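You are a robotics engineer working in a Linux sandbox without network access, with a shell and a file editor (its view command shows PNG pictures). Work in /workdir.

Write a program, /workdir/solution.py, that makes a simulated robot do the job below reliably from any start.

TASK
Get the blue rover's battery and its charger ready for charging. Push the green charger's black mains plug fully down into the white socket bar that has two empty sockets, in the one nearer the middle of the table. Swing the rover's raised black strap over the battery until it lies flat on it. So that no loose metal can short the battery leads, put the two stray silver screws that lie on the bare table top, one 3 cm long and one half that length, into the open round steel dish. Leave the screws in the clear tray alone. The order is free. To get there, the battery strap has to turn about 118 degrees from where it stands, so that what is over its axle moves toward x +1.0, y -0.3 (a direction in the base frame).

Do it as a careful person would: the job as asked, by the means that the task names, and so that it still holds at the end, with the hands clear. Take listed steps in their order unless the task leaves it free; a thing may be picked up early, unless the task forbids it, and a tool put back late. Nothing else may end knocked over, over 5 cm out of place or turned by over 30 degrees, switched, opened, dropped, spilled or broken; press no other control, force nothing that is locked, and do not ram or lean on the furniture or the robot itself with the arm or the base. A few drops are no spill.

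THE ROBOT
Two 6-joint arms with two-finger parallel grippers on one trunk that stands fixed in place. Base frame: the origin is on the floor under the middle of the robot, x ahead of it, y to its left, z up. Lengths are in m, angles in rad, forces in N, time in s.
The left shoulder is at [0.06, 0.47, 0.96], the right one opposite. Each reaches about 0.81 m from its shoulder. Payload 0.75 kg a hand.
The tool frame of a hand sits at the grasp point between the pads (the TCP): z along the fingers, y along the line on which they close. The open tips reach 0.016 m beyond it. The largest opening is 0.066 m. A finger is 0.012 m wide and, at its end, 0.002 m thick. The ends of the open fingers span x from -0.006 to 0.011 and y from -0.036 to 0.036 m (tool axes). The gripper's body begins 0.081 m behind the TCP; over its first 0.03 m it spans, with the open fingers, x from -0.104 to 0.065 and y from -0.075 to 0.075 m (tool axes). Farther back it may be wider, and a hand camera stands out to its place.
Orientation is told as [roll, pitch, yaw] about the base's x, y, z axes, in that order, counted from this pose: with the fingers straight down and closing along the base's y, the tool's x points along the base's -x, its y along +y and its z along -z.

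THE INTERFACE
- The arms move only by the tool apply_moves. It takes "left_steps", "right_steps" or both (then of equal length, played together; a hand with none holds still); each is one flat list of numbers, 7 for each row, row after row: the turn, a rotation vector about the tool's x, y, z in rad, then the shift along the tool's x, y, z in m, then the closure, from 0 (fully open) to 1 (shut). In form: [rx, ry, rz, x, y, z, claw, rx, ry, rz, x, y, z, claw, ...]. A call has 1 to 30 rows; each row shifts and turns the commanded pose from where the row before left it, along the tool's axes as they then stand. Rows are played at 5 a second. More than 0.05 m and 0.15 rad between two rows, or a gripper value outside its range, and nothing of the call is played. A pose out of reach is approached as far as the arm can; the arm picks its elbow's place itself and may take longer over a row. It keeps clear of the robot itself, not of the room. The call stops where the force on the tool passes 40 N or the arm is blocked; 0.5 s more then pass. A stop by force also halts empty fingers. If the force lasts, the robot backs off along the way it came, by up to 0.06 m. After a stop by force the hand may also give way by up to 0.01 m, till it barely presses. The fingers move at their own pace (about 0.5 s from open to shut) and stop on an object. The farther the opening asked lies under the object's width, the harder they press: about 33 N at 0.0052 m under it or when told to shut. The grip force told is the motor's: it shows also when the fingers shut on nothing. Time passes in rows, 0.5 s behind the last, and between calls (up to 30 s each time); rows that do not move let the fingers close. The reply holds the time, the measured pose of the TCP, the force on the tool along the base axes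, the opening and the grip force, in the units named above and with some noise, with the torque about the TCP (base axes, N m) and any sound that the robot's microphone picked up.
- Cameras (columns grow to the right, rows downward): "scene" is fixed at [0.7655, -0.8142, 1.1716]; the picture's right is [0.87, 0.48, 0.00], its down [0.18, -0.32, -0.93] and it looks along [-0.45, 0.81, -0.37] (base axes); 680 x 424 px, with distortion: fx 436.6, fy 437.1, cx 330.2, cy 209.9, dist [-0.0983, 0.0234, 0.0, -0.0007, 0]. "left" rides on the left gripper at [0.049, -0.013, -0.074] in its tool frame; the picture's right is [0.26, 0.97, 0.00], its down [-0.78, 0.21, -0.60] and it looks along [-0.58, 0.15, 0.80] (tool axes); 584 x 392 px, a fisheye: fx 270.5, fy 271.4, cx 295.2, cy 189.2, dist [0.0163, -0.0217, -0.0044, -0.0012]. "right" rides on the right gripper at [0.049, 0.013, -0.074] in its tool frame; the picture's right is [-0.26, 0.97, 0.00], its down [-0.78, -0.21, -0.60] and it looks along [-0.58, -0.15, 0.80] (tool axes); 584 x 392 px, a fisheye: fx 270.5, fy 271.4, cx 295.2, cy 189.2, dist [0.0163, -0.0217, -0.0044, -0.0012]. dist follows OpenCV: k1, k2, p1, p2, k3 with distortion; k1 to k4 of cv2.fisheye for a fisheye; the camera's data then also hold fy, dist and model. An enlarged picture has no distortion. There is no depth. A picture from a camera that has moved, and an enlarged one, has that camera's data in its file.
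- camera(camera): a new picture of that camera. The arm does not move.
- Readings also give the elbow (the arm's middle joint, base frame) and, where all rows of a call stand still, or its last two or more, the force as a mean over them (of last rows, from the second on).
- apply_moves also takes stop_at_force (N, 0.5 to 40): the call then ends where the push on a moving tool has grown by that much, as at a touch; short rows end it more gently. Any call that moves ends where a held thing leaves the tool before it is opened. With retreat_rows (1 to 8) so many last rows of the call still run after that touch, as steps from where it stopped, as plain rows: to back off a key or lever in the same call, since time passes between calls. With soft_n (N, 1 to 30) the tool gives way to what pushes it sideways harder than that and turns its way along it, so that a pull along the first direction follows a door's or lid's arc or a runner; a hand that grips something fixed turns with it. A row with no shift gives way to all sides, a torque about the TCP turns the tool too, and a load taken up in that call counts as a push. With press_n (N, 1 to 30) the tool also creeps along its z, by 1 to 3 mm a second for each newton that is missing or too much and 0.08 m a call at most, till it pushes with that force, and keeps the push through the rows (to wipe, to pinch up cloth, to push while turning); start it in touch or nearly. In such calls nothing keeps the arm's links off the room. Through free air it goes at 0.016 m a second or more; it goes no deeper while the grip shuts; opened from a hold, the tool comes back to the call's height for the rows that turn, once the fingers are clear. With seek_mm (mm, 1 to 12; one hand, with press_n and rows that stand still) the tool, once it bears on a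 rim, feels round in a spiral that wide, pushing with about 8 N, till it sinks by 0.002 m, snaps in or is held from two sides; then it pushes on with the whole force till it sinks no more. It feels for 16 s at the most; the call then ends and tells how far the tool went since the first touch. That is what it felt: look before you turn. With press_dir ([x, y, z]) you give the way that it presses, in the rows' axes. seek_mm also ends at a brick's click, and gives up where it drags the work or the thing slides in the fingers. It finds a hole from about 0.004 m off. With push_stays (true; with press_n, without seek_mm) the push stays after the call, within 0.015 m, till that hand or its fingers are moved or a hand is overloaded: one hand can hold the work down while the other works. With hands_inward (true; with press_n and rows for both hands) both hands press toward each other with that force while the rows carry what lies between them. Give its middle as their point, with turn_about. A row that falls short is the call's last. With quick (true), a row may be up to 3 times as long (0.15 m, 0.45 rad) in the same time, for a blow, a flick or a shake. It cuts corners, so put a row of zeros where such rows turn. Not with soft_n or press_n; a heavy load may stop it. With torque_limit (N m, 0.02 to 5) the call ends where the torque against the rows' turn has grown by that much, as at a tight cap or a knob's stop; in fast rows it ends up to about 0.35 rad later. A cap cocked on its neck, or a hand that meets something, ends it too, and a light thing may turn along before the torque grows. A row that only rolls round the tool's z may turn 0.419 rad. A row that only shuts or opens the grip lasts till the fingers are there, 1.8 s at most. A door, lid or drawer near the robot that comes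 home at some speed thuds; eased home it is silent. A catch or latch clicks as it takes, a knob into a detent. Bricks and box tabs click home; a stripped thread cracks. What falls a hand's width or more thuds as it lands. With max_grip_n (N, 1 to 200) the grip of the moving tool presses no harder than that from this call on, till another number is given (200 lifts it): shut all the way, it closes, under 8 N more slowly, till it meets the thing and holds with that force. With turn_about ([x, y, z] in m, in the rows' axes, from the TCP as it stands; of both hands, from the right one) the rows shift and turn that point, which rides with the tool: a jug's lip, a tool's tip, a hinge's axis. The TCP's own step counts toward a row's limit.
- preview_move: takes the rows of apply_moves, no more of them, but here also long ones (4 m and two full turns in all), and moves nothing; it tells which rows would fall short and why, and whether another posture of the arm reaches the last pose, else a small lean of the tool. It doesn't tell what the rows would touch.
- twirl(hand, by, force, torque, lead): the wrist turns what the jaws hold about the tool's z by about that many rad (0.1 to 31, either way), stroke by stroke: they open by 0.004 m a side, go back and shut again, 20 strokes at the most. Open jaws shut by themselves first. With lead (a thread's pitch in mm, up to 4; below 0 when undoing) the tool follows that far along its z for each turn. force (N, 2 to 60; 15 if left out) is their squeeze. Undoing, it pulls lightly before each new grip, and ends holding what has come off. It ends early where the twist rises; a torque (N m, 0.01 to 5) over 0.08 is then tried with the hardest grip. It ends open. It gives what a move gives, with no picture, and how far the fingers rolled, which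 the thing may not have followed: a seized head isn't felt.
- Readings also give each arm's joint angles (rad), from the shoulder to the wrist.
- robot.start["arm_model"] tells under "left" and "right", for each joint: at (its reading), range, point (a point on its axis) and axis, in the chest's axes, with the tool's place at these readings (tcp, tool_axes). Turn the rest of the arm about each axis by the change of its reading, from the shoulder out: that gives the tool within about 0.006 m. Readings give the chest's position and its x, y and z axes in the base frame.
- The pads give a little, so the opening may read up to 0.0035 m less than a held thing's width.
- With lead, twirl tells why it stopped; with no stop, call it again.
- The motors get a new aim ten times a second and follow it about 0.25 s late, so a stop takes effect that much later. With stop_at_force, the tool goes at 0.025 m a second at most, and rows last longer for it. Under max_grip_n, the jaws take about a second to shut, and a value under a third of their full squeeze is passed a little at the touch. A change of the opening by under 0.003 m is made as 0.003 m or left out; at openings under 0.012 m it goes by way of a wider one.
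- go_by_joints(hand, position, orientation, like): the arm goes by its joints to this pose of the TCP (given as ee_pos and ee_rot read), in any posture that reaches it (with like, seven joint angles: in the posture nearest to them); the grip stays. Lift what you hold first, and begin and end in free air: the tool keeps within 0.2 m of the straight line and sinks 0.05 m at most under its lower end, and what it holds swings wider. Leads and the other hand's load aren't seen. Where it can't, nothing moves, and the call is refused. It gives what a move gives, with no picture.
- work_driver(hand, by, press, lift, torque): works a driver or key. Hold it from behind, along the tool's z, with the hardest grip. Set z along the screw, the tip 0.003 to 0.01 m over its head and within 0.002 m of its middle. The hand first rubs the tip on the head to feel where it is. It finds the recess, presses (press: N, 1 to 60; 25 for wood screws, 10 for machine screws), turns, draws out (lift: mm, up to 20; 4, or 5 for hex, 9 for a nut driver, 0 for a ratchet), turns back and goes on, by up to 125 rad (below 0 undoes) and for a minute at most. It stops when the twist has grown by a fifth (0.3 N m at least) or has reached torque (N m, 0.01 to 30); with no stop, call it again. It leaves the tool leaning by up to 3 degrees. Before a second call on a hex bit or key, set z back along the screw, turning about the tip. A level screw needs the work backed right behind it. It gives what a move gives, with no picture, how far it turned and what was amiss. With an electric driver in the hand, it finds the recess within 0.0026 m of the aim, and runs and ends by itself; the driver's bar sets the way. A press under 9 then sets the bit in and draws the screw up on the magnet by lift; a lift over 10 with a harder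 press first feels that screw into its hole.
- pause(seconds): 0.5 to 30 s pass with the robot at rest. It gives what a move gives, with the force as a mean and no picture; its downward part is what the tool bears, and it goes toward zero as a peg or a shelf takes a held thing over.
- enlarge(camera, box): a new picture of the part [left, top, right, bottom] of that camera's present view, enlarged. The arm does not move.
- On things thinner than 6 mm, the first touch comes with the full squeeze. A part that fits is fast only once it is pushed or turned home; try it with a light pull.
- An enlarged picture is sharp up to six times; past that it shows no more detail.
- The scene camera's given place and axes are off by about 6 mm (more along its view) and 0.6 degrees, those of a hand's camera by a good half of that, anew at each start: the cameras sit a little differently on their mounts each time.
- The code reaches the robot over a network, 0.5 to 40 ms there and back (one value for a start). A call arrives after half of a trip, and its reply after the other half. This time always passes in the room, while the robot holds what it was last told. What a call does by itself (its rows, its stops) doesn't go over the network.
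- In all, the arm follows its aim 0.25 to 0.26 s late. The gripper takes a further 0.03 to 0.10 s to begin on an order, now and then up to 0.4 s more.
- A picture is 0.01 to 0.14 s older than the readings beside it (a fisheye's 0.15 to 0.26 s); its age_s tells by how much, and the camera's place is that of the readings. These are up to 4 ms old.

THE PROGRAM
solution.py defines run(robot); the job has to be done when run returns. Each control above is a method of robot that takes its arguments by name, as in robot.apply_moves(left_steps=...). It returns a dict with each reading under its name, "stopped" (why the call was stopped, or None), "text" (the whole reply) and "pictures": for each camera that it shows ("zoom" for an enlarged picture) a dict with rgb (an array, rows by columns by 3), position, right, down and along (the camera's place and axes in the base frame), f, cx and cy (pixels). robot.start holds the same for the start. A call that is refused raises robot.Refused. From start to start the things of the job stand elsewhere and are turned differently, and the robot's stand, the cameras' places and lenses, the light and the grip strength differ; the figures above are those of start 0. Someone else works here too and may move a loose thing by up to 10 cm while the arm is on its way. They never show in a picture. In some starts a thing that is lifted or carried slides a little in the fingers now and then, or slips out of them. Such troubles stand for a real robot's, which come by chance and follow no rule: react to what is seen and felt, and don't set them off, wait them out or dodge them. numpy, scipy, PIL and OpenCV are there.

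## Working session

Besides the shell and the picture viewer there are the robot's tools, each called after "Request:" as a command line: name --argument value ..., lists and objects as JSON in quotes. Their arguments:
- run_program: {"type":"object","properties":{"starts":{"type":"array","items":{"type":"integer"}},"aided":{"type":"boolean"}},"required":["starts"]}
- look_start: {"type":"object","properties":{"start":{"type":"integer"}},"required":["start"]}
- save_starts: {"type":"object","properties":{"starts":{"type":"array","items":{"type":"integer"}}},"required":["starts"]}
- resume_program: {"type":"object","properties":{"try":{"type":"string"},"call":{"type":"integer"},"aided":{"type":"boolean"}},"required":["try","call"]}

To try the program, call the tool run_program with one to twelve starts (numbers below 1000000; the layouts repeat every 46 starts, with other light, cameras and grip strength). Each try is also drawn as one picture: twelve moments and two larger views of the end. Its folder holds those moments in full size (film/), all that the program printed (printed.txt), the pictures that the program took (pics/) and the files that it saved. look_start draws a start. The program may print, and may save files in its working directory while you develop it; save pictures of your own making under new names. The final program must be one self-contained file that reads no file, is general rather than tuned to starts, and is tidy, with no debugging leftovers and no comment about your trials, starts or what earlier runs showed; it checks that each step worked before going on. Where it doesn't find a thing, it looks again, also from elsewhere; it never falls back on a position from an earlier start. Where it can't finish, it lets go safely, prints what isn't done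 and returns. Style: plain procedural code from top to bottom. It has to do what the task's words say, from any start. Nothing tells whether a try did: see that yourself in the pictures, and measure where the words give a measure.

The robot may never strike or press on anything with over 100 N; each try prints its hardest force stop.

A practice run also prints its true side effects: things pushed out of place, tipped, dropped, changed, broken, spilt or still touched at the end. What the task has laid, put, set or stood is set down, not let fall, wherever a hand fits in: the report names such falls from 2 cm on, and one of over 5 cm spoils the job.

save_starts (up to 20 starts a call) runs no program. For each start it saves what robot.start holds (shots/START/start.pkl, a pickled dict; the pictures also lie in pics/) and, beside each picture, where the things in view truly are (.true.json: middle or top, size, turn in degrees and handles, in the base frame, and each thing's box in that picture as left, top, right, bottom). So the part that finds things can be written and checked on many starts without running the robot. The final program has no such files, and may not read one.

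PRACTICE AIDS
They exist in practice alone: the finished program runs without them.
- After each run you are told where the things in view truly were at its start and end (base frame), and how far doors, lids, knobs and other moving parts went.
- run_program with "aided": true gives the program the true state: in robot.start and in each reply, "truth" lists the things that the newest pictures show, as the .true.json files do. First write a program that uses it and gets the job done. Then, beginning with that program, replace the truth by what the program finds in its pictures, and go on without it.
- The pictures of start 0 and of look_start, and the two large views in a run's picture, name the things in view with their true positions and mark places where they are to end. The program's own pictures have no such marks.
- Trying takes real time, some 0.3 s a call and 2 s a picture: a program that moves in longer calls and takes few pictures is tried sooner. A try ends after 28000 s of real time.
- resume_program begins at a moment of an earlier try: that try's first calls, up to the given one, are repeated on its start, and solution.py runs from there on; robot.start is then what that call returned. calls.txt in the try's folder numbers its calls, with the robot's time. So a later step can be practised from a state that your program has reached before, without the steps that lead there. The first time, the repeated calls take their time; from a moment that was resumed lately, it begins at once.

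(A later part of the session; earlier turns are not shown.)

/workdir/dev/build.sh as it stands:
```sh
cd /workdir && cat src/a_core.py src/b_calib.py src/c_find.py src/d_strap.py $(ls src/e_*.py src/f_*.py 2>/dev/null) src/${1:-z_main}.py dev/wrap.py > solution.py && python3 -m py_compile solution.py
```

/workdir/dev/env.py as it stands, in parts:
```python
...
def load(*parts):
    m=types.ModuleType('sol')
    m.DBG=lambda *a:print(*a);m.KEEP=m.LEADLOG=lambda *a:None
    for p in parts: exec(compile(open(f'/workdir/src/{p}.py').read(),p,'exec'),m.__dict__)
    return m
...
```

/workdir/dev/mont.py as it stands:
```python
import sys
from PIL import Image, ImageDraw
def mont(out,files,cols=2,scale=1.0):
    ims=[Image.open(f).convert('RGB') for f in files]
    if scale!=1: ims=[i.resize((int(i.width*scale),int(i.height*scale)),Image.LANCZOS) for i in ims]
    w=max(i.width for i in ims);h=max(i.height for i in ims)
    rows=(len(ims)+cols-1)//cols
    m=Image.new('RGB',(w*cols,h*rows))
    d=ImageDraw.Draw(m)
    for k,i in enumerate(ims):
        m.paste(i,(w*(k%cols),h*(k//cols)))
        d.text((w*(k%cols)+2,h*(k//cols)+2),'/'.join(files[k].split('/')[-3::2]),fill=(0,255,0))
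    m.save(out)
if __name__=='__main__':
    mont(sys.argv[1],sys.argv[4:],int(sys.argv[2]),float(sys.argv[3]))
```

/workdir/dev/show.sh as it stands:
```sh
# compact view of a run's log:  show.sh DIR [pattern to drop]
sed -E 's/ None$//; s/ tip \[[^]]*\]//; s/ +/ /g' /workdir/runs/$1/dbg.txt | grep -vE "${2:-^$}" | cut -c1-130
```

Request:
run_program --starts '[40,41,42,43,44,45]'

```text
start 40: the program ran to its end; ended at 468 s after 292 calls; force stops 0; side effects: none; picture: runs/034_start40/film.png
truly, at the start (base frame, m): battery charger plug middle [0.514, -0.156, 0.761], turned 47.0 degrees; socket middle [0.352, -0.31, 0.768], turned 90.0 degrees; battery strap middle [0.472, 0.259, 0.88], turned to 120.0 degrees (shut -3.0, open 170.0); long screw middle [0.53, -0.057, 0.742], turned -77.0 degrees; steel parts dish middle [0.588, -0.273, 0.752], turned 62.0 degrees; charge current dial middle [0.408, -0.121, 0.793], turned to 0.0 degrees (shut 0.0, open 180.0); charger mode switch middle [0.407, -0.08, 0.789], slid to 0.0 (shut 0.0, open 0.01); battery charger middle [0.385, -0.085, 0.762], turned 90.0 degrees; start button middle [0.407, -0.038, 0.788], slid to -0.0 (shut 0.0, open 0.002); motor nut middle [0.417, 0.236, 0.827], turned 75.0 degrees; battery charger cord middle [0.49, -0.202, 0.754]; motor nut middle [0.441, 0.228, 0.827], turned 75.0 degrees; balance wire middle [0.45, 0.121, 0.798]; balance wire middle [0.453, 0.119, 0.799]; balance wire middle [0.456, 0.118, 0.798]; balance wire middle [0.458, 0.118, 0.798]
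truly, at the end (base frame, m): battery charger plug middle [0.352, -0.31, 0.781], turned 90.0 degrees; socket middle [0.352, -0.31, 0.768], turned 90.0 degrees; battery strap middle [0.519, 0.246, 0.852], turned to -0.4 degrees (shut -3.0, open 170.0); long screw middle [0.577, -0.269, 0.749], turned -162.0 degrees; steel parts dish middle [0.588, -0.273, 0.752], turned 62.0 degrees; short screw middle [0.589, -0.281, 0.749], turned 21.0 degrees; slotted wall panel middle [0.408, 0.332, 0.849], turned 76.0 degrees; motor nut middle [0.427, 0.263, 0.827], turned 76.0 degrees; motor nut middle [0.418, 0.235, 0.827], turned 76.0 degrees; rover battery middle [0.517, 0.267, 0.839], turned 76.0 degrees; rover chassis middle [0.56, 0.397, 0.805], turned 76.0 degrees; controller module middle [0.594, 0.338, 0.849], turned 76.0 degrees; organiser lid middle [0.525, 0.623, 0.818], turned to 91.0 degrees (shut 0.0, open 92.0); battery charger cord middle [0.406, -0.259, 0.758]; timber stand middle [0.524, 0.281, 0.776], turned 76.0 degrees; kitchen scale middle [0.57, -0.455, 0.749], turned 90.0 degrees
truly, parts that move: battery strap turns from -3 (shut) to 170 (open) degrees: 120 at the start, -0.4 to 120 on the way, -0.4 at the end; charge current dial turns from 0 (shut) to 180 (open) degrees: 0 at the start, 0 to 0 on the way, 0 at the end; charger mode switch slides from 0 (shut) to 10 (open) mm: 0 at the start, 0 to 0 on the way, 0 at the end; start button slides from 0 (shut) to 2 (open) mm: -0 at the start, -0 to -0 on the way, -0 at the end; drive wheel turns from 0 (shut) to 360 (open) degrees: 0 at the start, 0 to 0 on the way, 0 at the end; organiser lid turns from 0 (shut) to 92 (open) degrees: 91 at the start, 91 to 91 on the way, 91 at the end; test button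 slides from 0 (shut) to 1 (open) mm: -0 at the start, -0 to -0 on the way, -0 at the end; main switch slides from 0 (shut) to 10 (open) mm: 0 at the start, 0 to 0 on the way, 0 at the end

start 41: the program ran to its end; ended at 453 s after 285 calls; force stops 0; side effects: none; picture: runs/034_start41/film.png
truly, at the start (base frame, m): battery charger plug middle [0.48, -0.278, 0.761], turned 9.0 degrees; socket middle [0.352, -0.36, 0.768], turned 90.0 degrees; battery strap middle [0.472, 0.209, 0.88], turned to 120.0 degrees (shut -3.0, open 170.0); long screw middle [0.549, -0.155, 0.742], turned -96.0 degrees; steel parts dish middle [0.586, -0.281, 0.752], turned -150.0 degrees; short screw middle [0.541, -0.389, 0.742], turned 31.0 degrees; motor nut middle [0.417, 0.186, 0.827], turned 75.0 degrees; motor nut middle [0.441, 0.178, 0.827], turned 75.0 degrees; balance wire middle [0.45, 0.071, 0.798]; balance wire middle [0.453, 0.069, 0.799]; balance wire middle [0.456, 0.068, 0.798]; balance wire middle [0.458, 0.068, 0.798]; motor nut middle [0.45, 0.209, 0.827], turned 75.0 degrees; battery power lead middle [0.484, 0.042, 0.799]; slotted wall panel middle [0.407, 0.283, 0.849], turned 75.0 degrees; drive wheel middle [0.393, 0.208, 0.778], turned to 0.0 degrees (shut 0.0, open 360.0)
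truly, at the end (base frame, m): battery charger plug middle [0.352, -0.36, 0.782], turned 90.0 degrees; socket middle [0.352, -0.36, 0.768], turned 90.0 degrees; battery strap middle [0.518, 0.196, 0.852], turned to -0.4 degrees (shut -3.0, open 170.0); long screw middle [0.58, -0.294, 0.749], turned -160.0 degrees; steel parts dish middle [0.586, -0.281, 0.752], turned -150.0 degrees; short screw middle [0.579, -0.273, 0.749], turned 18.0 degrees; slotted wall panel middle [0.407, 0.282, 0.849], turned 76.0 degrees; organiser lid middle [0.525, 0.573, 0.818], turned to 91.0 degrees (shut 0.0, open 92.0); battery charger cord middle [0.43, -0.298, 0.769]; motor nut middle [0.426, 0.213, 0.827], turned 76.0 degrees; terminal block middle [0.452, 0.602, 0.75], turned 33.0 degrees; motor nut middle [0.418, 0.185, 0.827], turned 76.0 degrees; terminal block middle [0.442, 0.634, 0.75], turned 45.0 degrees; rover chassis middle [0.559, 0.347, 0.805], turned 76.0 degrees; rover battery middle [0.517, 0.217, 0.839], turned 76.0 degrees; controller module middle [0.594, 0.288, 0.849], turned 76.0 degrees
truly, parts that move: battery strap turns from -3 (shut) to 170 (open) degrees: 120 at the start, -0.4 to 120 on the way, -0.4 at the end; drive wheel turns from 0 (shut) to 360 (open) degrees: 0 at the start, 0 to 0 on the way, 0 at the end; organiser lid turns from 0 (shut) to 92 (open) degrees: 91 at the start, 91 to 91 on the way, 91 at the end; drive wheel turns from 0 (shut) to 360 (open) degrees: 0 at the start, 0 to 0 on the way, 0 at the end; drive wheel turns from 0 (shut) to 360 (open) degrees: 0 at the start, 0 to 0 on the way, 0 at the end; charge current dial turns from 0 (shut) to 180 (open) degrees: 0 at the start, 0 to 0 on the way, 0 at the end; charger mode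 switch slides from 0 (shut) to 10 (open) mm: 0 at the start, 0 to 0 on the way, 0 at the end; start button slides from 0 (shut) to 2 (open) mm: -0 at the start, -0 to -0 on the way, -0 at the end

start 42: the program ran to its end; ended at 475 s after 295 calls; force stops 0; side effects: none; picture: runs/034_start42/film.png
truly, at the start (base frame, m): battery charger plug middle [0.487, -0.235, 0.761], turned -58.0 degrees; socket middle [0.352, -0.31, 0.768], turned 90.0 degrees; battery strap middle [0.472, 0.259, 0.88], turned to 120.0 degrees (shut -3.0, open 170.0); long screw middle [0.557, -0.077, 0.742], turned 166.0 degrees; steel parts dish middle [0.58, -0.231, 0.752], turned 10.0 degrees; short screw middle [0.427, -0.357, 0.742], turned 160.0 degrees; charge current dial middle [0.408, -0.121, 0.793], turned to 0.0 degrees (shut 0.0, open 180.0); balance wire middle [0.45, 0.121, 0.798]; balance wire middle [0.453, 0.119, 0.799]; balance wire middle [0.456, 0.118, 0.798]; motor nut middle [0.416, 0.236, 0.827], turned 75.0 degrees; balance wire middle [0.458, 0.118, 0.798]; charger mode switch middle [0.407, -0.08, 0.789], slid to 0.0 (shut 0.0, open 0.01); motor nut middle [0.441, 0.228, 0.827], turned 75.0 degrees; battery power lead middle [0.484, 0.092, 0.799]; motor nut middle [0.425, 0.265, 0.827], turned 75.0 degrees
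truly, at the end (base frame, m): battery charger plug middle [0.352, -0.31, 0.781], turned 90.0 degrees; socket middle [0.352, -0.31, 0.768], turned 90.0 degrees; battery strap middle [0.518, 0.246, 0.852], turned to -0.4 degrees (shut -3.0, open 170.0); long screw middle [0.574, -0.244, 0.749], turned -154.0 degrees; steel parts dish middle [0.58, -0.231, 0.752], turned 10.0 degrees; short screw middle [0.575, -0.227, 0.749], turned -159.0 degrees; slotted wall panel middle [0.407, 0.333, 0.849], turned 75.0 degrees; motor nut middle [0.426, 0.264, 0.827], turned 75.0 degrees; motor nut middle [0.451, 0.259, 0.827], turned 75.0 degrees; motor nut middle [0.417, 0.235, 0.827], turned 75.0 degrees; rover battery middle [0.517, 0.267, 0.839], turned 75.0 degrees; rover chassis middle [0.559, 0.397, 0.805], turned 75.0 degrees; organiser lid middle [0.525, 0.623, 0.818], turned to 91.0 degrees (shut 0.0, open 92.0); controller module middle [0.594, 0.338, 0.849], turned 75.0 degrees; battery charger cord middle [0.424, -0.254, 0.766]; timber stand middle [0.523, 0.281, 0.776], turned 75.0 degrees
truly, parts that move: battery strap turns from -3 (shut) to 170 (open) degrees: 120 at the start, -0.4 to 120 on the way, -0.4 at the end; charge current dial turns from 0 (shut) to 180 (open) degrees: 0 at the start, 0 to 0 on the way, 0 at the end; charger mode switch slides from 0 (shut) to 10 (open) mm: 0 at the start, 0 to 0 on the way, 0 at the end; start button slides from 0 (shut) to 2 (open) mm: -0 at the start, -0 to -0 on the way, -0 at the end; drive wheel turns from 0 (shut) to 360 (open) degrees: 0 at the start, 0 to 0 on the way, 0 at the end; drive wheel turns from 0 (shut) to 360 (open) degrees: 0 at the start, 0 to 0 on the way, 0 at the end; drive wheel turns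 from 0 (shut) to 360 (open) degrees: 0 at the start, 0 to 0 on the way, 0 at the end; organiser lid turns from 0 (shut) to 92 (open) degrees: 91 at the start, 91 to 91 on the way, 91 at the end

start 43: the program ran to its end; ended at 485 s after 316 calls; force stops 8, the hardest at 49 N; side effects: none; picture: runs/034_start43/film.png
truly, at the start (base frame, m): battery charger plug middle [0.422, -0.369, 0.761], turned -168.0 degrees; socket middle [0.352, -0.31, 0.768], turned 90.0 degrees; battery strap middle [0.472, 0.259, 0.88], turned to 120.0 degrees (shut -3.0, open 170.0); long screw middle [0.602, -0.097, 0.742], turned -6.0 degrees; steel parts dish middle [0.559, -0.211, 0.752], turned -18.0 degrees; short screw middle [0.626, -0.319, 0.742], turned -5.0 degrees; balance wire middle [0.45, 0.121, 0.798]; balance wire middle [0.453, 0.119, 0.799]; balance wire middle [0.456, 0.118, 0.798]; balance wire middle [0.458, 0.118, 0.798]; battery power lead middle [0.484, 0.092, 0.799]; start button middle [0.407, -0.038, 0.788], slid to -0.0 (shut 0.0, open 0.002); battery return lead middle [0.495, 0.09, 0.796]; balance board middle [0.34, 0.055, 0.744], turned 90.0 degrees; balance board lead middle [0.344, 0.011, 0.746]; charger mode switch middle [0.407, -0.08, 0.789], slid to 0.0 (shut 0.0, open 0.01)
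truly, at the end (base frame, m): battery charger plug middle [0.352, -0.31, 0.782], turned 90.0 degrees; socket middle [0.352, -0.31, 0.768], turned 90.0 degrees; battery strap middle [0.519, 0.246, 0.852], turned to -0.4 degrees (shut -3.0, open 170.0); long screw middle [0.562, -0.219, 0.749], turned 13.0 degrees; steel parts dish middle [0.559, -0.211, 0.752], turned -18.0 degrees; short screw middle [0.553, -0.206, 0.749], turned 35.0 degrees; slotted wall panel middle [0.408, 0.332, 0.849], turned 76.0 degrees; motor nut middle [0.427, 0.263, 0.827], turned 76.0 degrees; motor nut middle [0.418, 0.234, 0.827], turned 76.0 degrees; motor nut middle [0.443, 0.226, 0.827], turned 76.0 degrees; rover battery middle [0.518, 0.267, 0.839], turned 76.0 degrees; drive wheel middle [0.394, 0.256, 0.778], turned to 0.0 degrees (shut 0.0, open 360.0); rover chassis middle [0.56, 0.397, 0.805], turned 76.0 degrees; organiser lid middle [0.525, 0.623, 0.818], turned to 91.0 degrees (shut 0.0, open 92.0); controller module middle [0.594, 0.338, 0.849], turned 76.0 degrees; battery charger cord middle [0.417, -0.256, 0.759]
truly, parts that move: battery strap turns from -3 (shut) to 170 (open) degrees: 120 at the start, -0.4 to 120 on the way, -0.4 at the end; start button slides from 0 (shut) to 2 (open) mm: -0 at the start, -0 to -0 on the way, -0 at the end; charger mode switch slides from 0 (shut) to 10 (open) mm: 0 at the start, 0 to 0 on the way, 0 at the end; drive wheel turns from 0 (shut) to 360 (open) degrees: 0 at the start, 0 to 0 on the way, 0 at the end; organiser lid turns from 0 (shut) to 92 (open) degrees: 91 at the start, 91 to 91 on the way, 91 at the end; drive wheel turns from 0 (shut) to 360 (open) degrees: 0 at the start, 0 to 0 on the way, 0 at the end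; drive wheel turns from 0 (shut) to 360 (open) degrees: 0 at the start, 0 to 0 on the way, 0 at the end; drive wheel turns from 0 (shut) to 360 (open) degrees: 0 at the start, 0 to 0 on the way, 0 at the end

start 44: the program ran to its end; ended at 567 s after 369 calls; force stops 7, the hardest at 40 N; side effects: none; picture: runs/034_start44/film.png
truly, at the start (base frame, m): battery charger plug middle [0.549, -0.304, 0.761], turned -173.0 degrees; socket middle [0.402, -0.31, 0.768], turned 90.0 degrees; battery strap middle [0.522, 0.259, 0.88], turned to 120.0 degrees (shut -3.0, open 170.0); long screw middle [0.594, -0.123, 0.742], turned 31.0 degrees; steel parts dish middle [0.633, -0.209, 0.752], turned 180.0 degrees; short screw middle [0.498, -0.329, 0.742], turned -18.0 degrees; motor nut middle [0.466, 0.236, 0.827], turned 75.0 degrees; balance wire middle [0.5, 0.121, 0.798]; balance wire middle [0.503, 0.119, 0.799]; balance wire middle [0.506, 0.118, 0.798]; balance wire middle [0.508, 0.118, 0.798]; balance board middle [0.39, 0.055, 0.744], turned 90.0 degrees; motor nut middle [0.491, 0.228, 0.827], turned 75.0 degrees; balance board lead middle [0.394, 0.011, 0.746]; start button middle [0.457, -0.038, 0.788], slid to -0.0 (shut 0.0, open 0.002); battery power lead middle [0.534, 0.092, 0.799]
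truly, at the end (base frame, m): battery charger plug middle [0.402, -0.31, 0.781], turned 90.0 degrees; socket middle [0.402, -0.31, 0.768], turned 90.0 degrees; battery strap middle [0.568, 0.246, 0.852], turned to -0.4 degrees (shut -3.0, open 170.0); long screw middle [0.645, -0.215, 0.749], turned 25.0 degrees; steel parts dish middle [0.635, -0.215, 0.752], turned 179.0 degrees; short screw middle [0.63, -0.213, 0.749], turned 10.0 degrees; slotted wall panel middle [0.457, 0.332, 0.849], turned 76.0 degrees; drive wheel middle [0.444, 0.256, 0.778], turned to 0.0 degrees (shut 0.0, open 360.0); rover battery middle [0.567, 0.267, 0.839], turned 76.0 degrees; battery charger cord middle [0.464, -0.258, 0.76]; rover chassis middle [0.609, 0.397, 0.805], turned 76.0 degrees; organiser lid middle [0.575, 0.623, 0.818], turned to 91.0 degrees (shut 0.0, open 92.0); controller module middle [0.644, 0.338, 0.849], turned 76.0 degrees; timber stand middle [0.574, 0.281, 0.776], turned 76.0 degrees; terminal block middle [0.502, 0.652, 0.75], turned 33.0 degrees; kitchen scale middle [0.62, -0.455, 0.749], turned 90.0 degrees
truly, parts that move: battery strap turns from -3 (shut) to 170 (open) degrees: 120 at the start, -0.4 to 120 on the way, -0.4 at the end; start button slides from 0 (shut) to 2 (open) mm: -0 at the start, -0 to -0 on the way, -0 at the end; drive wheel turns from 0 (shut) to 360 (open) degrees: 0 at the start, 0 to 0 on the way, 0 at the end; drive wheel turns from 0 (shut) to 360 (open) degrees: 0 at the start, 0 to 0 on the way, 0 at the end; drive wheel turns from 0 (shut) to 360 (open) degrees: 0 at the start, 0 to 0 on the way, 0 at the end; organiser lid turns from 0 (shut) to 92 (open) degrees: 91 at the start, 91 to 91 on the way, 91 at the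 end; drive wheel turns from 0 (shut) to 360 (open) degrees: 0 at the start, 0 to 0 on the way, 0 at the end; drive wheel turns from 0 (shut) to 360 (open) degrees: 0 at the start, 0 to 0 on the way, 0 at the end

start 45: the program ran to its end; ended at 487 s after 314 calls; force stops 0; side effects: none; picture: runs/034_start45/film.png
truly, at the start (base frame, m): battery charger plug middle [0.522, -0.172, 0.761], turned -173.0 degrees; socket middle [0.402, -0.31, 0.768], turned 90.0 degrees; battery strap middle [0.522, 0.259, 0.88], turned to 120.0 degrees (shut -3.0, open 170.0); long screw middle [0.621, -0.115, 0.742], turned -180.0 degrees; steel parts dish middle [0.638, -0.279, 0.752], turned 70.0 degrees; short screw middle [0.551, -0.346, 0.742], turned 57.0 degrees; balance wire middle [0.5, 0.121, 0.798]; balance wire middle [0.503, 0.119, 0.799]; balance wire middle [0.506, 0.118, 0.798]; balance wire middle [0.508, 0.118, 0.798]; slotted wall panel middle [0.457, 0.333, 0.849], turned 75.0 degrees; balance board middle [0.39, 0.055, 0.744], turned 90.0 degrees; drive wheel middle [0.443, 0.258, 0.778], turned to 0.0 degrees (shut 0.0, open 360.0); battery power lead middle [0.534, 0.092, 0.799]; balance board lead middle [0.394, 0.011, 0.746]; battery return lead middle [0.545, 0.09, 0.796]
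truly, at the end (base frame, m): battery charger plug middle [0.402, -0.31, 0.781], turned 90.0 degrees; socket middle [0.402, -0.31, 0.768], turned 90.0 degrees; battery strap middle [0.569, 0.246, 0.852], turned to -0.4 degrees (shut -3.0, open 170.0); long screw middle [0.629, -0.292, 0.749], turned -161.0 degrees; steel parts dish middle [0.638, -0.279, 0.752], turned 70.0 degrees; short screw middle [0.637, -0.272, 0.749], turned 9.0 degrees; slotted wall panel middle [0.458, 0.332, 0.849], turned 76.0 degrees; drive wheel middle [0.444, 0.256, 0.778], turned to 0.0 degrees (shut 0.0, open 360.0); battery charger cord middle [0.45, -0.256, 0.775]; rover battery middle [0.568, 0.267, 0.839], turned 76.0 degrees; rover chassis middle [0.61, 0.397, 0.805], turned 76.0 degrees; organiser lid middle [0.575, 0.623, 0.818], turned to 91.0 degrees (shut 0.0, open 92.0); controller module middle [0.644, 0.338, 0.849], turned 76.0 degrees; timber stand middle [0.574, 0.281, 0.776], turned 76.0 degrees; terminal block middle [0.502, 0.652, 0.75], turned 33.0 degrees; kitchen scale middle [0.62, -0.455, 0.749], turned 90.0 degrees
truly, parts that move: battery strap turns from -3 (shut) to 170 (open) degrees: 120 at the start, -0.4 to 120 on the way, -0.4 at the end; drive wheel turns from 0 (shut) to 360 (open) degrees: 0 at the start, 0 to 0 on the way, 0 at the end; start button slides from 0 (shut) to 2 (open) mm: -0 at the start, -0 to -0 on the way, -0 at the end; charger mode switch slides from 0 (shut) to 10 (open) mm: 0 at the start, 0 to 0 on the way, 0 at the end; drive wheel turns from 0 (shut) to 360 (open) degrees: 0 at the start, 0 to 0 on the way, 0 at the end; drive wheel turns from 0 (shut) to 360 (open) degrees: 0 at the start, 0 to 0 on the way, 0 at the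 end; organiser lid turns from 0 (shut) to 92 (open) degrees: 91 at the start, 91 to 91 on the way, 91 at the end; drive wheel turns from 0 (shut) to 360 (open) degrees: 0 at the start, 0 to 0 on the way, 0 at the end
```

```bash
cd /workdir && ls runs/034_start43; cat runs/034_start4[0-5]/printed.txt; grep -v '^[0-9]* [0-9.]* s \(apply_moves\|pause\|enlarge\|camera\)$' runs/034_start43/calls.txt | cut -c1-200; echo; grep -v '^[0-9]* [0-9.]* s \(apply_moves\|pause\|enlarge\|camera\)$' runs/034_start44/calls.txt | cut -c1-200
```

```text
calls.txt
film
film.png
pics
printed.txt
solution.py
1 1.3 s go_by_joints
4 5.4 s go_by_joints
160 250.4 s go_by_joints
169 262.4 s go_by_joints
307 471.9 s go_by_joints

1 0.8 s go_by_joints
4 4.9 s go_by_joints
294 461.0 s go_by_joints
360 554.2 s go_by_joints
```

View /workdir/runs/034_start44/film.png

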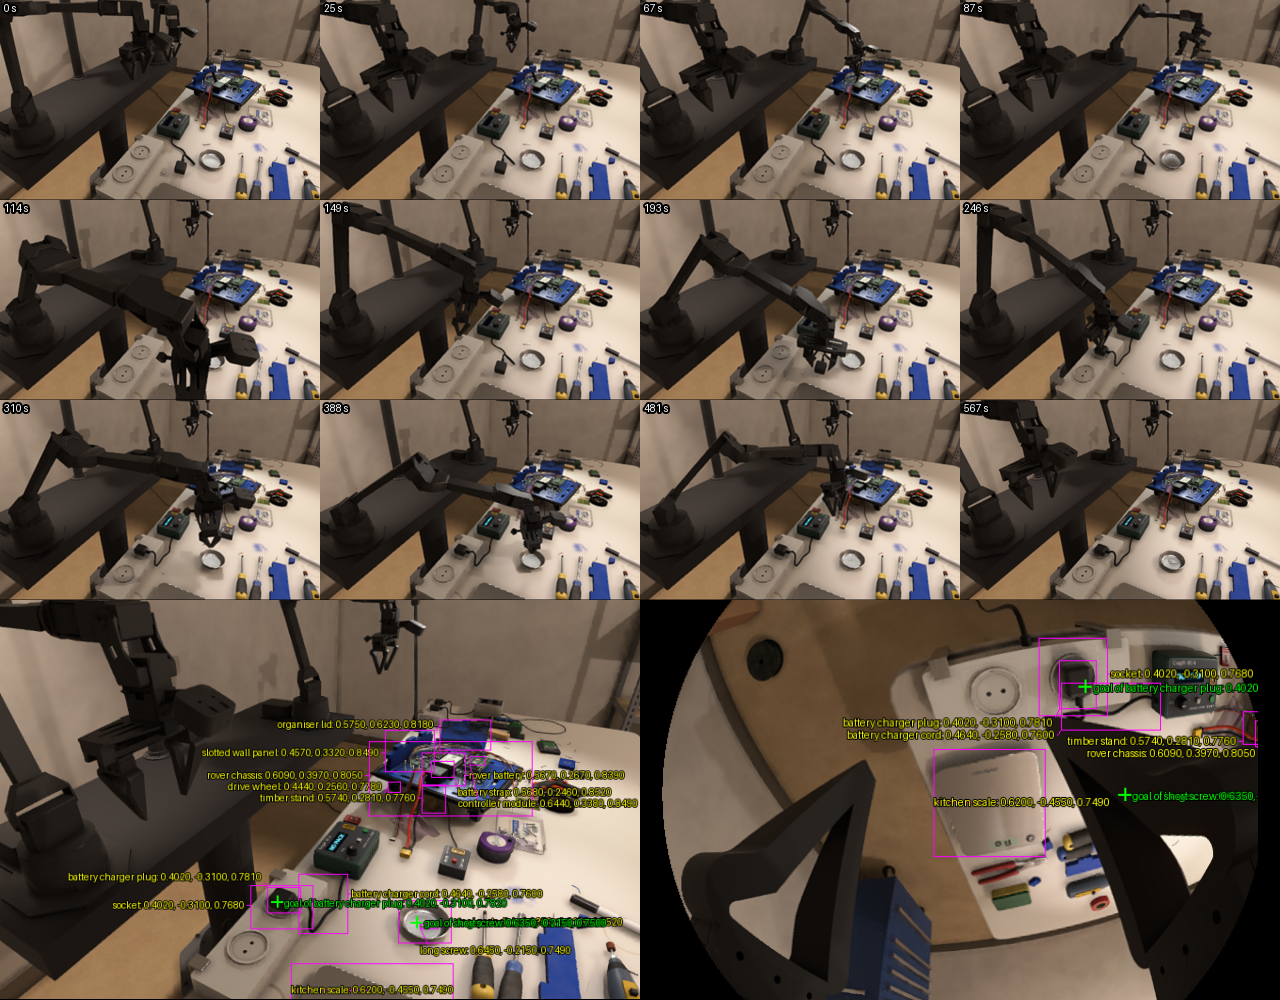

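```bash
cd /workdir && sh dev/build.sh
```

```text
(no output)
```

Request:
run_program --starts '[43,44]' --aided true

```text
start 43: the program ran to its end; ended at 534 s after 340 calls; force stops 8, the hardest at 62 N; side effects: none; picture: runs/035_start43/film.png
truly, at the start (base frame, m): battery charger plug middle [0.422, -0.369, 0.761], turned -168.0 degrees; socket middle [0.352, -0.31, 0.768], turned 90.0 degrees; battery strap middle [0.472, 0.259, 0.88], turned to 120.0 degrees (shut -3.0, open 170.0); long screw middle [0.602, -0.097, 0.742], turned -6.0 degrees; steel parts dish middle [0.559, -0.211, 0.752], turned -18.0 degrees; short screw middle [0.626, -0.319, 0.742], turned -5.0 degrees; balance wire middle [0.45, 0.121, 0.798]; balance wire middle [0.453, 0.119, 0.799]; balance wire middle [0.456, 0.118, 0.798]; balance wire middle [0.458, 0.118, 0.798]; battery power lead middle [0.484, 0.092, 0.799]; start button middle [0.407, -0.038, 0.788], slid to -0.0 (shut 0.0, open 0.002); battery return lead middle [0.495, 0.09, 0.796]; balance board middle [0.34, 0.055, 0.744], turned 90.0 degrees; balance board lead middle [0.344, 0.011, 0.746]; charger mode switch middle [0.407, -0.08, 0.789], slid to 0.0 (shut 0.0, open 0.01)
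truly, at the end (base frame, m): battery charger plug middle [0.352, -0.31, 0.782], turned 90.0 degrees; socket middle [0.352, -0.31, 0.768], turned 90.0 degrees; battery strap middle [0.519, 0.246, 0.852], turned to -0.4 degrees (shut -3.0, open 170.0); long screw middle [0.564, -0.219, 0.749], turned 27.0 degrees; steel parts dish middle [0.559, -0.211, 0.752], turned -18.0 degrees; short screw middle [0.555, -0.206, 0.749], turned 29.0 degrees; slotted wall panel middle [0.408, 0.332, 0.849], turned 76.0 degrees; motor nut middle [0.427, 0.263, 0.827], turned 76.0 degrees; motor nut middle [0.418, 0.234, 0.827], turned 76.0 degrees; motor nut middle [0.443, 0.226, 0.827], turned 76.0 degrees; rover battery middle [0.518, 0.267, 0.839], turned 76.0 degrees; drive wheel middle [0.394, 0.256, 0.778], turned to 0.0 degrees (shut 0.0, open 360.0); rover chassis middle [0.56, 0.397, 0.805], turned 76.0 degrees; organiser lid middle [0.525, 0.623, 0.818], turned to 91.0 degrees (shut 0.0, open 92.0); controller module middle [0.594, 0.338, 0.849], turned 76.0 degrees; battery charger cord middle [0.418, -0.256, 0.759]
truly, parts that move: battery strap turns from -3 (shut) to 170 (open) degrees: 120 at the start, -0.4 to 120 on the way, -0.4 at the end; start button slides from 0 (shut) to 2 (open) mm: -0 at the start, -0 to -0 on the way, -0 at the end; charger mode switch slides from 0 (shut) to 10 (open) mm: 0 at the start, 0 to 0 on the way, 0 at the end; drive wheel turns from 0 (shut) to 360 (open) degrees: 0 at the start, 0 to 0 on the way, 0 at the end; drive wheel turns from 0 (shut) to 360 (open) degrees: 0 at the start, 0 to 0 on the way, 0 at the end; drive wheel turns from 0 (shut) to 360 (open) degrees: 0 at the start, 0 to 0 on the way, 0 at the end; organiser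 lid turns from 0 (shut) to 92 (open) degrees: 91 at the start, 91 to 91 on the way, 91 at the end; drive wheel turns from 0 (shut) to 360 (open) degrees: 0 at the start, 0 to 0 on the way, 0 at the end
119 TROUBLE the plug was not gripped

start 44: the program ran to its end; ended at 469 s after 300 calls; force stops 0; side effects: none; picture: runs/035_start44/film.png
truly, at the start (base frame, m): battery charger plug middle [0.549, -0.304, 0.761], turned -173.0 degrees; socket middle [0.402, -0.31, 0.768], turned 90.0 degrees; battery strap middle [0.522, 0.259, 0.88], turned to 120.0 degrees (shut -3.0, open 170.0); long screw middle [0.594, -0.123, 0.742], turned 31.0 degrees; steel parts dish middle [0.633, -0.209, 0.752], turned 180.0 degrees; short screw middle [0.498, -0.329, 0.742], turned -18.0 degrees; motor nut middle [0.466, 0.236, 0.827], turned 75.0 degrees; balance wire middle [0.5, 0.121, 0.798]; balance wire middle [0.503, 0.119, 0.799]; balance wire middle [0.506, 0.118, 0.798]; balance wire middle [0.508, 0.118, 0.798]; balance board middle [0.39, 0.055, 0.744], turned 90.0 degrees; motor nut middle [0.491, 0.228, 0.827], turned 75.0 degrees; balance board lead middle [0.394, 0.011, 0.746]; start button middle [0.457, -0.038, 0.788], slid to -0.0 (shut 0.0, open 0.002); battery power lead middle [0.534, 0.092, 0.799]
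truly, at the end (base frame, m): battery charger plug middle [0.402, -0.31, 0.782], turned 90.0 degrees; socket middle [0.402, -0.31, 0.768], turned 90.0 degrees; battery strap middle [0.57, 0.246, 0.852], turned to -0.4 degrees (shut -3.0, open 170.0); long screw middle [0.637, -0.216, 0.749], turned 24.0 degrees; steel parts dish middle [0.633, -0.209, 0.752], turned 180.0 degrees; short screw middle [0.627, -0.203, 0.749], turned 21.0 degrees; slotted wall panel middle [0.458, 0.331, 0.849], turned 76.0 degrees; drive wheel middle [0.445, 0.255, 0.778], turned to 0.0 degrees (shut 0.0, open 360.0); rover battery middle [0.569, 0.266, 0.839], turned 76.0 degrees; battery charger cord middle [0.464, -0.258, 0.76]; rover chassis middle [0.61, 0.397, 0.805], turned 76.0 degrees; organiser lid middle [0.575, 0.623, 0.818], turned to 91.0 degrees (shut 0.0, open 92.0); controller module middle [0.645, 0.338, 0.849], turned 76.0 degrees; timber stand middle [0.575, 0.281, 0.776], turned 76.0 degrees; terminal block middle [0.502, 0.652, 0.75], turned 33.0 degrees; kitchen scale middle [0.62, -0.455, 0.749], turned 90.0 degrees
truly, parts that move: battery strap turns from -3 (shut) to 170 (open) degrees: 120 at the start, -0.4 to 120 on the way, -0.4 at the end; start button slides from 0 (shut) to 2 (open) mm: -0 at the start, -0 to -0 on the way, -0 at the end; drive wheel turns from 0 (shut) to 360 (open) degrees: 0 at the start, 0 to 0 on the way, 0 at the end; organiser lid turns from 0 (shut) to 92 (open) degrees: 91 at the start, 91 to 91 on the way, 91 at the end; drive wheel turns from 0 (shut) to 360 (open) degrees: 0 at the start, 0 to 0 on the way, 0 at the end; drive wheel turns from 0 (shut) to 360 (open) degrees: 0 at the start, 0 to 0 on the way, 0 at the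 end; drive wheel turns from 0 (shut) to 360 (open) degrees: 0 at the start, 0 to 0 on the way, 0 at the end; drive wheel turns from 0 (shut) to 360 (open) degrees: 0 at the start, 0 to 0 on the way, 0 at the end
```

```bash
cd /workdir && cp dev/clean_v2.py solution.py; sh dev/show.sh 035_start43 'over screw' | awk '$1>=128' | grep -E 'stop|TROUBLE|push|grasp| in ' | cut -c1-110 | head -50; echo; sh dev/show.sh 035_start44 'over screw|push' | awk '$1>=185' | cut -c1-110| head -80
```

```text
150 plug grasp [ 0.31 0.42 2.01 0.04 0.7 -1.55] [0.55 0.29 2.15 0. 0.7 0.51]
158 stop stopped in row 2 (right hand): the force on the tool passed its limit at 48 N (the readings are from 
159 stop stopped in row 2 (right hand): the force on the tool passed its limit at 40 N (the readings are from 
160 stop stopped in row 2 (right hand): the force on the tool passed its limit at 46 N (the readings are from 
161 stop stopped in row 2 (right hand): the force on the tool passed its limit at 42 N (the readings are from 
162 stop stopped in row 2 (right hand): the force on the tool passed its limit at 42 N (the readings are from 
172 in 12.6 err [ 3.6 -0.1 3.6] F [-2.3, -0.5, 18.3] w 0.035
173 push 11.0 err [ 7.8 0.8 13. ] F [-3.5, -3.0, 34.0] w 0.035
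174 push 10.6 err [ 8.6 1.4 14.1] F [-4.5, -3.6, 37.6] w 0.035
184 stop stopped in row 12 (right hand): the force on the tool passed its limit at 47 N (the readings are from
184 push 15.6 err [0. 0. 0.] F [1.9, 1.1, 6.5] w 0.0125 stopped in row 12 (right hand): the force on the tool 
191 push 5.4 err [0.9 1. 7.4] F [-3.0, -0.6, 27.0] w 0.0125
192 push 5.0 err [1.2 1.3 8.5] F [-3.0, -1.2, 28.3] w 0.0125
193 push 1.1 snap err [1.2 1.1 6.1] F [-0.5, 1.6, 22.7] w 0.0125
194 push 0.7 snap err [1.4 1.4 7.2] F [-2.0, 2.0, 27.6] w 0.0125
195 push 0.6 snap err [1.8 1.7 8.6] F [-3.5, 0.6, 31.7] w 0.0125
196 push 0.5 snap err [ 2.5 2.2 10. ] F [-0.1, 1.2, 38.5] w 0.0129
253 grasp skew 0 pitch -2 roll 0 over -0.0403 [ 0.31 1.08 0.8 -0.02 1.21 0.42]
280 in dish err [0.3 1.6 1.3] F [4.9, 2.8, 4.8] w 0.0043
299 grasp skew 17 pitch -22 roll 0 over -0.0324 [ 0.71 1.14 0.73 -0.24 0.93 0.63]
328 in dish err [0.4 0.6 1.1] F [-15.4, -7.9, 4.9] w 0.004

207 dish [ 0.633 -0.203 0.763] 0.8062
216 screw short screw [ 0.4984 -0.3246 0.742 ] 162 0.7618 0.7407
216 glints 0.4698 0.0166
216 grasp skew 0 pitch 0 roll 0 over -0.021 [0.32 0.69 1.59 0. 0.85 0.63]
221 screw short screw [ 0.4984 -0.3251 0.742 ] 162 0.8319 0.8319
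230 touch 2.4 err [-0. -0.7 0.4] F [4.8, 1.5, 5.2] w 0.0125
231 touch 0.3 err [-0.2 -0.5 0.3] F [5.4, 1.2, 8.5] w 0.0125
232 touch 0.3 err [ 0.2 -0.4 2.3] F [-2.5, -1.4, 10.3] w 0.0125
233 touch 0.2 err [ 0.5 -0.3 4.2] F [-3.2, -2.0, 14.4] w 0.0125
234 true short screw [0.498, -0.329, 0.742] -18.0 6
235 soft err [ 1.1 -1.2 4.2] F [-9.0, -3.7, 13.4] w 0.005
236 shut 0.2 err [ 1.2 -1.2 4.2] F [-9.1, -3.4, 13.4] w 0.0048
237 true short screw [0.498, -0.33, 0.742] -16.0 9
239 lifted err [-2.1 0. -2.7] F [-0.7, -0.8, -9.9] w 0.0048
242 dish [ 0.633 -0.204 0.763] 0.5834
243 in dish err [-1.5 0.3 -0.6] F [6.1, 2.5, 4.2] w 0.0048
253 dish [ 0.633 -0.203 0.763] 0.856
253 filled 92.9375
262 screw long screw [ 0.5934 -0.1163 0.742 ] 210 0.6487 0.6529
262 glints 0.3237 0.0327
262 grasp skew 0 pitch -17 roll 0 over -0.0294 [ 0.59 1.08 0.84 -0.03 0.92 0.08]
268 screw long screw [ 0.5939 -0.1168 0.742 ] 210 0.7045 0.7045
274 touch 2.3 err [-0.7 0.1 0.3] F [-3.3, -1.9, 5.2] w 0.0125
275 touch 1.3 err [0.1 0.2 1.3] F [-7.9, -3.5, 7.0] w 0.0125
276 touch 1.2 err [0.4 0.3 3.2] F [9.6, 7.3, 9.2] w 0.0125
277 touch 1.1 err [0.7 0.5 5.1] F [3.4, 3.2, 10.6] w 0.0125
278 touch 1.1 err [1. 0.8 7.1] F [0.3, 0.8, 14.3] w 0.0125
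279 true long screw [0.594, -0.123, 0.742] 31.0 3
280 soft err [3.1 2. 7.3] F [-0.3, -0.1, 8.5] w 0.0048
281 shut 1.8 err [3.2 2. 7.3] F [-0.5, 0.1, 9.3] w 0.0043
282 true long screw [0.596, -0.122, 0.742] 30.0 3
284 lifted err [ 2.3 -0.2 0.3] F [27.0, 18.5, -7.4] w 0.0043
287 dish [ 0.633 -0.203 0.763] 0.5938
288 in dish err [-1.6 -1.1 -1.3] F [3.3, 2.6, 5.0] w 0.0043
298 dish [ 0.633 -0.203 0.763] 0.8534
298 filled 272.6875
```

```bash
cd /workdir && python3 - <<'EOF'
import pickle,numpy as np
np.set_printoptions(precision=4,suppress=True,linewidth=200)
start,log,truth,kept,lead=pickle.load(open('runs/035_start43/calls.pkl','rb'))
for k in list(range(107,121))+list(range(151,166)):
    n,a,r=log[k]
    t=[x for x in r.get('truth',[]) or [] if x['name']=='battery charger plug']
    print(k+1,n,len(a.get('right_steps',[]))//7,r.get('right_ee_pos'),r.get('right_wrist_force'),r.get('right_grip_width'),(r.get('stopped') or '')[:70],[(x['centre'],x['yaw'],x['tilt']) for x in t])
EOF
sh dev/show.sh 035_start43 | awk '$1>=95 && $1<=172' | grep -v stop; grep -h 'hardest\|62 N' runs/035_start43/dbg.txt | head -3; ls runs/035_start43/pics/*zoom.png | sed 's/.*\///' | sort -n | tr '\n' ' '
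```

```text
108 apply_moves 29 [0.4238, -0.3641, 0.8529] [15.2, 6.8, -4.0] 0.066  [([0.422, -0.369, 0.761], -168.0, 1)]
109 apply_moves 3 [0.4233, -0.3641, 0.8321] [4.9, 0.1, 6.7] 0.066  [([0.422, -0.369, 0.761], -168.0, 1)]
110 pause 0 [0.423, -0.3642, 0.8317] [2.0, 1.2, 6.2] 0.066  [([0.422, -0.369, 0.761], -168.0, 1)]
111 enlarge 0 None None None  [([0.422, -0.369, 0.761], -168.0, 1)]
112 apply_moves 4 [0.4224, -0.3646, 0.8301] [-5.2, -2.5, 2.5] 0.0502  [([0.422, -0.369, 0.761], -168.0, 1)]
113 apply_moves 7 [0.4238, -0.3608, 0.7948] [-4.5, -1.3, 35.4] 0.0515  [([0.422, -0.369, 0.761], -168.0, 1)]
114 apply_moves 2 [0.4232, -0.361, 0.795] [-2.9, 0.2, 5.0] 0.0508 stopped in row 2 (right hand): the force on the tool passed its limit  [([0.422, -0.369, 0.761], -168.0, 1)]
115 apply_moves 2 [0.4238, -0.3609, 0.7945] [-9.4, 0.0, 36.7] 0.0521  [([0.422, -0.369, 0.761], -168.0, 1)]
116 apply_moves 2 [0.4239, -0.3609, 0.7945] [-10.9, 0.0, 37.6] 0.0521  [([0.422, -0.369, 0.761], -168.0, 1)]
117 apply_moves 2 [0.4239, -0.3608, 0.7945] [-11.7, 0.5, 38.7] 0.0521  [([0.422, -0.369, 0.761], -168.0, 1)]
118 apply_moves 2 [0.4239, -0.3608, 0.7945] [-11.8, -0.4, 38.4] 0.0521  [([0.422, -0.369, 0.761], -168.0, 1)]
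119 apply_moves 4 [0.4263, -0.3626, 0.7945] [4.2, -1.1, -8.4] 0.0479 stopped in row 1 (right hand): the force on the tool passed its limit  [([0.424, -0.369, 0.761], -167.0, 1)]
120 apply_moves 4 [0.4303, -0.3614, 0.7954] [13.4, 2.4, -12.3] 0.0571  [([0.424, -0.369, 0.761], -167.0, 1)]
121 apply_moves 6 [0.425, -0.3668, 0.8536] [-2.8, -2.4, -9.6] 0.0597  [([0.424, -0.369, 0.761], -167.0, 1)]
152 apply_moves 3 [0.4242, -0.3637, 0.8336] [5.3, 0.7, 5.4] 0.0657  [([0.424, -0.369, 0.761], -167.0, 1)]
153 apply_moves 2 [0.4246, -0.3662, 0.8318] [4.4, 2.5, 5.9] 0.0657  [([0.424, -0.369, 0.761], -167.0, 1)]
154 pause 0 [0.4244, -0.3663, 0.8315] [2.9, 2.0, 6.2] 0.0657  [([0.424, -0.369, 0.761], -167.0, 1)]
155 enlarge 0 None None None  [([0.424, -0.369, 0.761], -167.0, 1)]
156 apply_moves 4 [0.4244, -0.3672, 0.8309] [1.5, -0.1, 5.4] 0.0498  [([0.424, -0.369, 0.761], -167.0, 1)]
157 apply_moves 7 [0.4248, -0.3625, 0.7947] [-1.5, -1.8, 35.8] 0.0515  [([0.424, -0.369, 0.761], -167.0, 1)]
158 apply_moves 2 [0.4243, -0.3625, 0.795] [-1.6, 0.4, 5.5] 0.0505 stopped in row 2 (right hand): the force on the tool passed its limit  [([0.424, -0.369, 0.761], -167.0, 1)]
159 apply_moves 2 [0.4243, -0.3625, 0.795] [-0.3, 0.5, 5.8] 0.0508 stopped in row 2 (right hand): the force on the tool passed its limit  [([0.424, -0.369, 0.761], -167.0, 1)]
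160 apply_moves 2 [0.4243, -0.3625, 0.795] [-3.9, -0.4, 4.6] 0.0505 stopped in row 2 (right hand): the force on the tool passed its limit  [([0.424, -0.369, 0.761], -167.0, 1)]
161 apply_moves 2 [0.4244, -0.3623, 0.7951] [2.7, 1.6, 7.2] 0.0508 stopped in row 2 (right hand): the force on the tool passed its limit  [([0.424, -0.369, 0.761], -167.0, 1)]
162 apply_moves 2 [0.4243, -0.3624, 0.7951] [-0.6, 2.0, 6.1] 0.0508 stopped in row 2 (right hand): the force on the tool passed its limit  [([0.424, -0.369, 0.761], -167.0, 1)]
163 apply_moves 4 [0.4247, -0.3623, 0.7951] [-3.1, -0.4, 1.0] 0.035  [([0.425, -0.369, 0.762], -167.0, 1)]
164 apply_moves 9 [0.4258, -0.3649, 0.8389] [-2.8, -0.8, -11.3] 0.035  [([0.425, -0.37, 0.805], -167.0, 1)]
165 apply_moves 30 [0.457, -0.2739, 0.8365] [-16.1, -8.2, -0.3] 0.035  [([0.452, -0.279, 0.802], 94.0, 3)]
166 apply_moves 2 [0.459, -0.2707, 0.8367] [-15.7, -8.3, -0.1] 0.035  [([0.454, -0.275, 0.803], 91.0, 3)]
98 level right -0.0041
107 plug [ 0.4162 -0.3523 0.7698] [-165.6 0.7 -0.1] 0.95
107 plug [ 0.4162 -0.3523 0.7699] [-165.2 0.1 0. ] 0.9333
107 plug grasp [ 0.33 0.43 2. -0. 0.71 -1.5 ] [ 0.55 0.29 2.15 -0. 0.7 0.51]
111 refit [ 0.9 -0.9 0.5] [-0.1 0.2 -0.5] 1.0
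119 TROUBLE the plug was not gripped
150 plug [ 0.4177 -0.3521 0.7701] [-165. 0.7 -1.6] 0.95
150 plug [ 0.4177 -0.352 0.7701] [-165. 0.8 -1.4] 0.95
150 plug grasp [ 0.31 0.42 2.01 0.04 0.7 -1.55] [0.55 0.29 2.15 0. 0.7 0.51]
155 refit [ 0.8 -0.7 0.5] [-0.1 -0.1 -0.2] 0.95
169 refit [ 0.2 0.2 -12.6] [ 2.1 -0.1 0. ] 0.85
171 above err [ 0.2 0.2 -0.2] F [2.6, 2.3, 4.1] w 0.035
172 in 12.6 err [ 3.6 -0.1 3.6] F [-2.3, -0.5, 18.3] w 0.035
119 stop stopped in row 1 (right hand): the force on the tool passed its limit at 62 N (the readings are from after the
059_zoom.png 062_zoom.png 066_zoom.png 112_zoom.png 115_zoom.png 119_zoom.png 122_zoom.png 126_zoom.png 129_zoom.png 134_zoom.png 151_zoom.png 154_zoom.png 157_zoom.png 171_zoom.png 174_zoom.png 177_zoom.png 183_zoom.png 198_zoom.png 234_zoom.png 237_zoom.png 241_zoom.png 244_zoom.png 247_zoom.png 250_zoom.png 253_zoom.png 257_zoom.png 260_zoom.png 263_zoom.png 266_zoom.png 269_zoom.png 273_zoom.png 276_zoom.png 279_zoom.png 283_zoom.png 286_zoom.png 289_zoom.png 294_zoom.png 308_zoom.png 311_zoom.png 325_zoom.png 328_zoom.png 331_zoom.png 334_zoom.png 337_zoom.png 343_zoom.png 358_zoom.png 361_zoom.png 375_zoom.png 378_zoom.png 
```

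```bash
cd /workdir && awk '$1>=262 && $1<=362 {printf "%s:%s:%s ", $1,$2,substr($4,1,3)}' runs/034_start44/calls.txt; echo; F=$(ls runs/034_start44/pics/*.png | sort -t/ -k4 -n | tail -24); echo $F | sed 's/runs.034_start44.pics.//g'; python3 dev/mont.py dev/a.png 6 0.4 $F
```

```text
262:423.0:pau 263:423.0:enl 264:425.6:app 265:427.4:app 266:428.5:app 267:429.1:app 268:430.0:app 269:431.2:app 270:432.1:app 271:433.1:app 272:434.2:app 273:435.0:app 274:435.8:app 275:436.6:app 276:437.3:app 277:438.1:app 278:438.9:app 279:439.6:app 280:440.4:app 281:442.3:app 282:443.7:app 283:446.2:app 284:447.3:app 285:448.5:app 286:449.6:app 287:450.6:pau 288:450.6:cam 289:452.1:app 290:453.8:app 291:455.7:app 292:458.5:app 293:460.2:app 294:461.0:go_ 295:462.8:app 296:464.1:app 297:465.2:pau 298:465.2:enl 299:467.8:app 300:468.8:pau 301:468.9:enl 302:471.8:app 303:472.8:pau 304:472.9:enl 305:475.2:app 306:476.3:pau 307:476.3:enl 308:480.5:app 309:481.6:pau 310:481.6:enl 311:487.6:app 312:488.7:pau 313:488.7:enl 314:491.3:app 315:492.3:pau 316:492.4:enl 317:496.8:app 318:497.9:pau 319:497.9:enl 320:502.2:app 321:503.2:pau 322:503.3:enl 323:505.9:app 324:506.9:pau 325:506.9:enl 326:511.5:app 327:512.6:pau 328:512.6:enl 329:516.2:app 330:518.0:app 331:518.9:app 332:519.9:app 333:520.8:app 334:521.8:app 335:522.7:app 336:523.8:pau 337:523.8:enl 338:526.3:app 339:527.8:app 340:528.8:app 341:529.9:app 342:530.9:app 343:531.8:app 344:532.8:app 345:533.5:app 346:534.3:app 347:535.0:app 348:535.8:app 349:537.9:app 350:539.2:app 351:541.0:app 352:542.1:app 353:544.9:app 354:546.0:pau 355:546.0:cam 356:548.0:app 357:550.1:app 358:551.6:app 359:553.4:app 360:554.2:go_ 361:555.9:app 362:556.9:app 
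253_zoom.png 273_right.png 281_zoom.png 284_zoom.png 287_zoom.png 291_zoom.png 294_zoom.png 298_zoom.png 324_right.png 335_zoom.png 338_zoom.png 341_zoom.png 344_zoom.png 348_zoom.png 351_zoom.png 354_zoom.png 357_zoom.png 360_zoom.png 364_zoom.png 367_zoom.png 376_zoom.png 395_right.png 404_zoom.png 408_zoom.png
```

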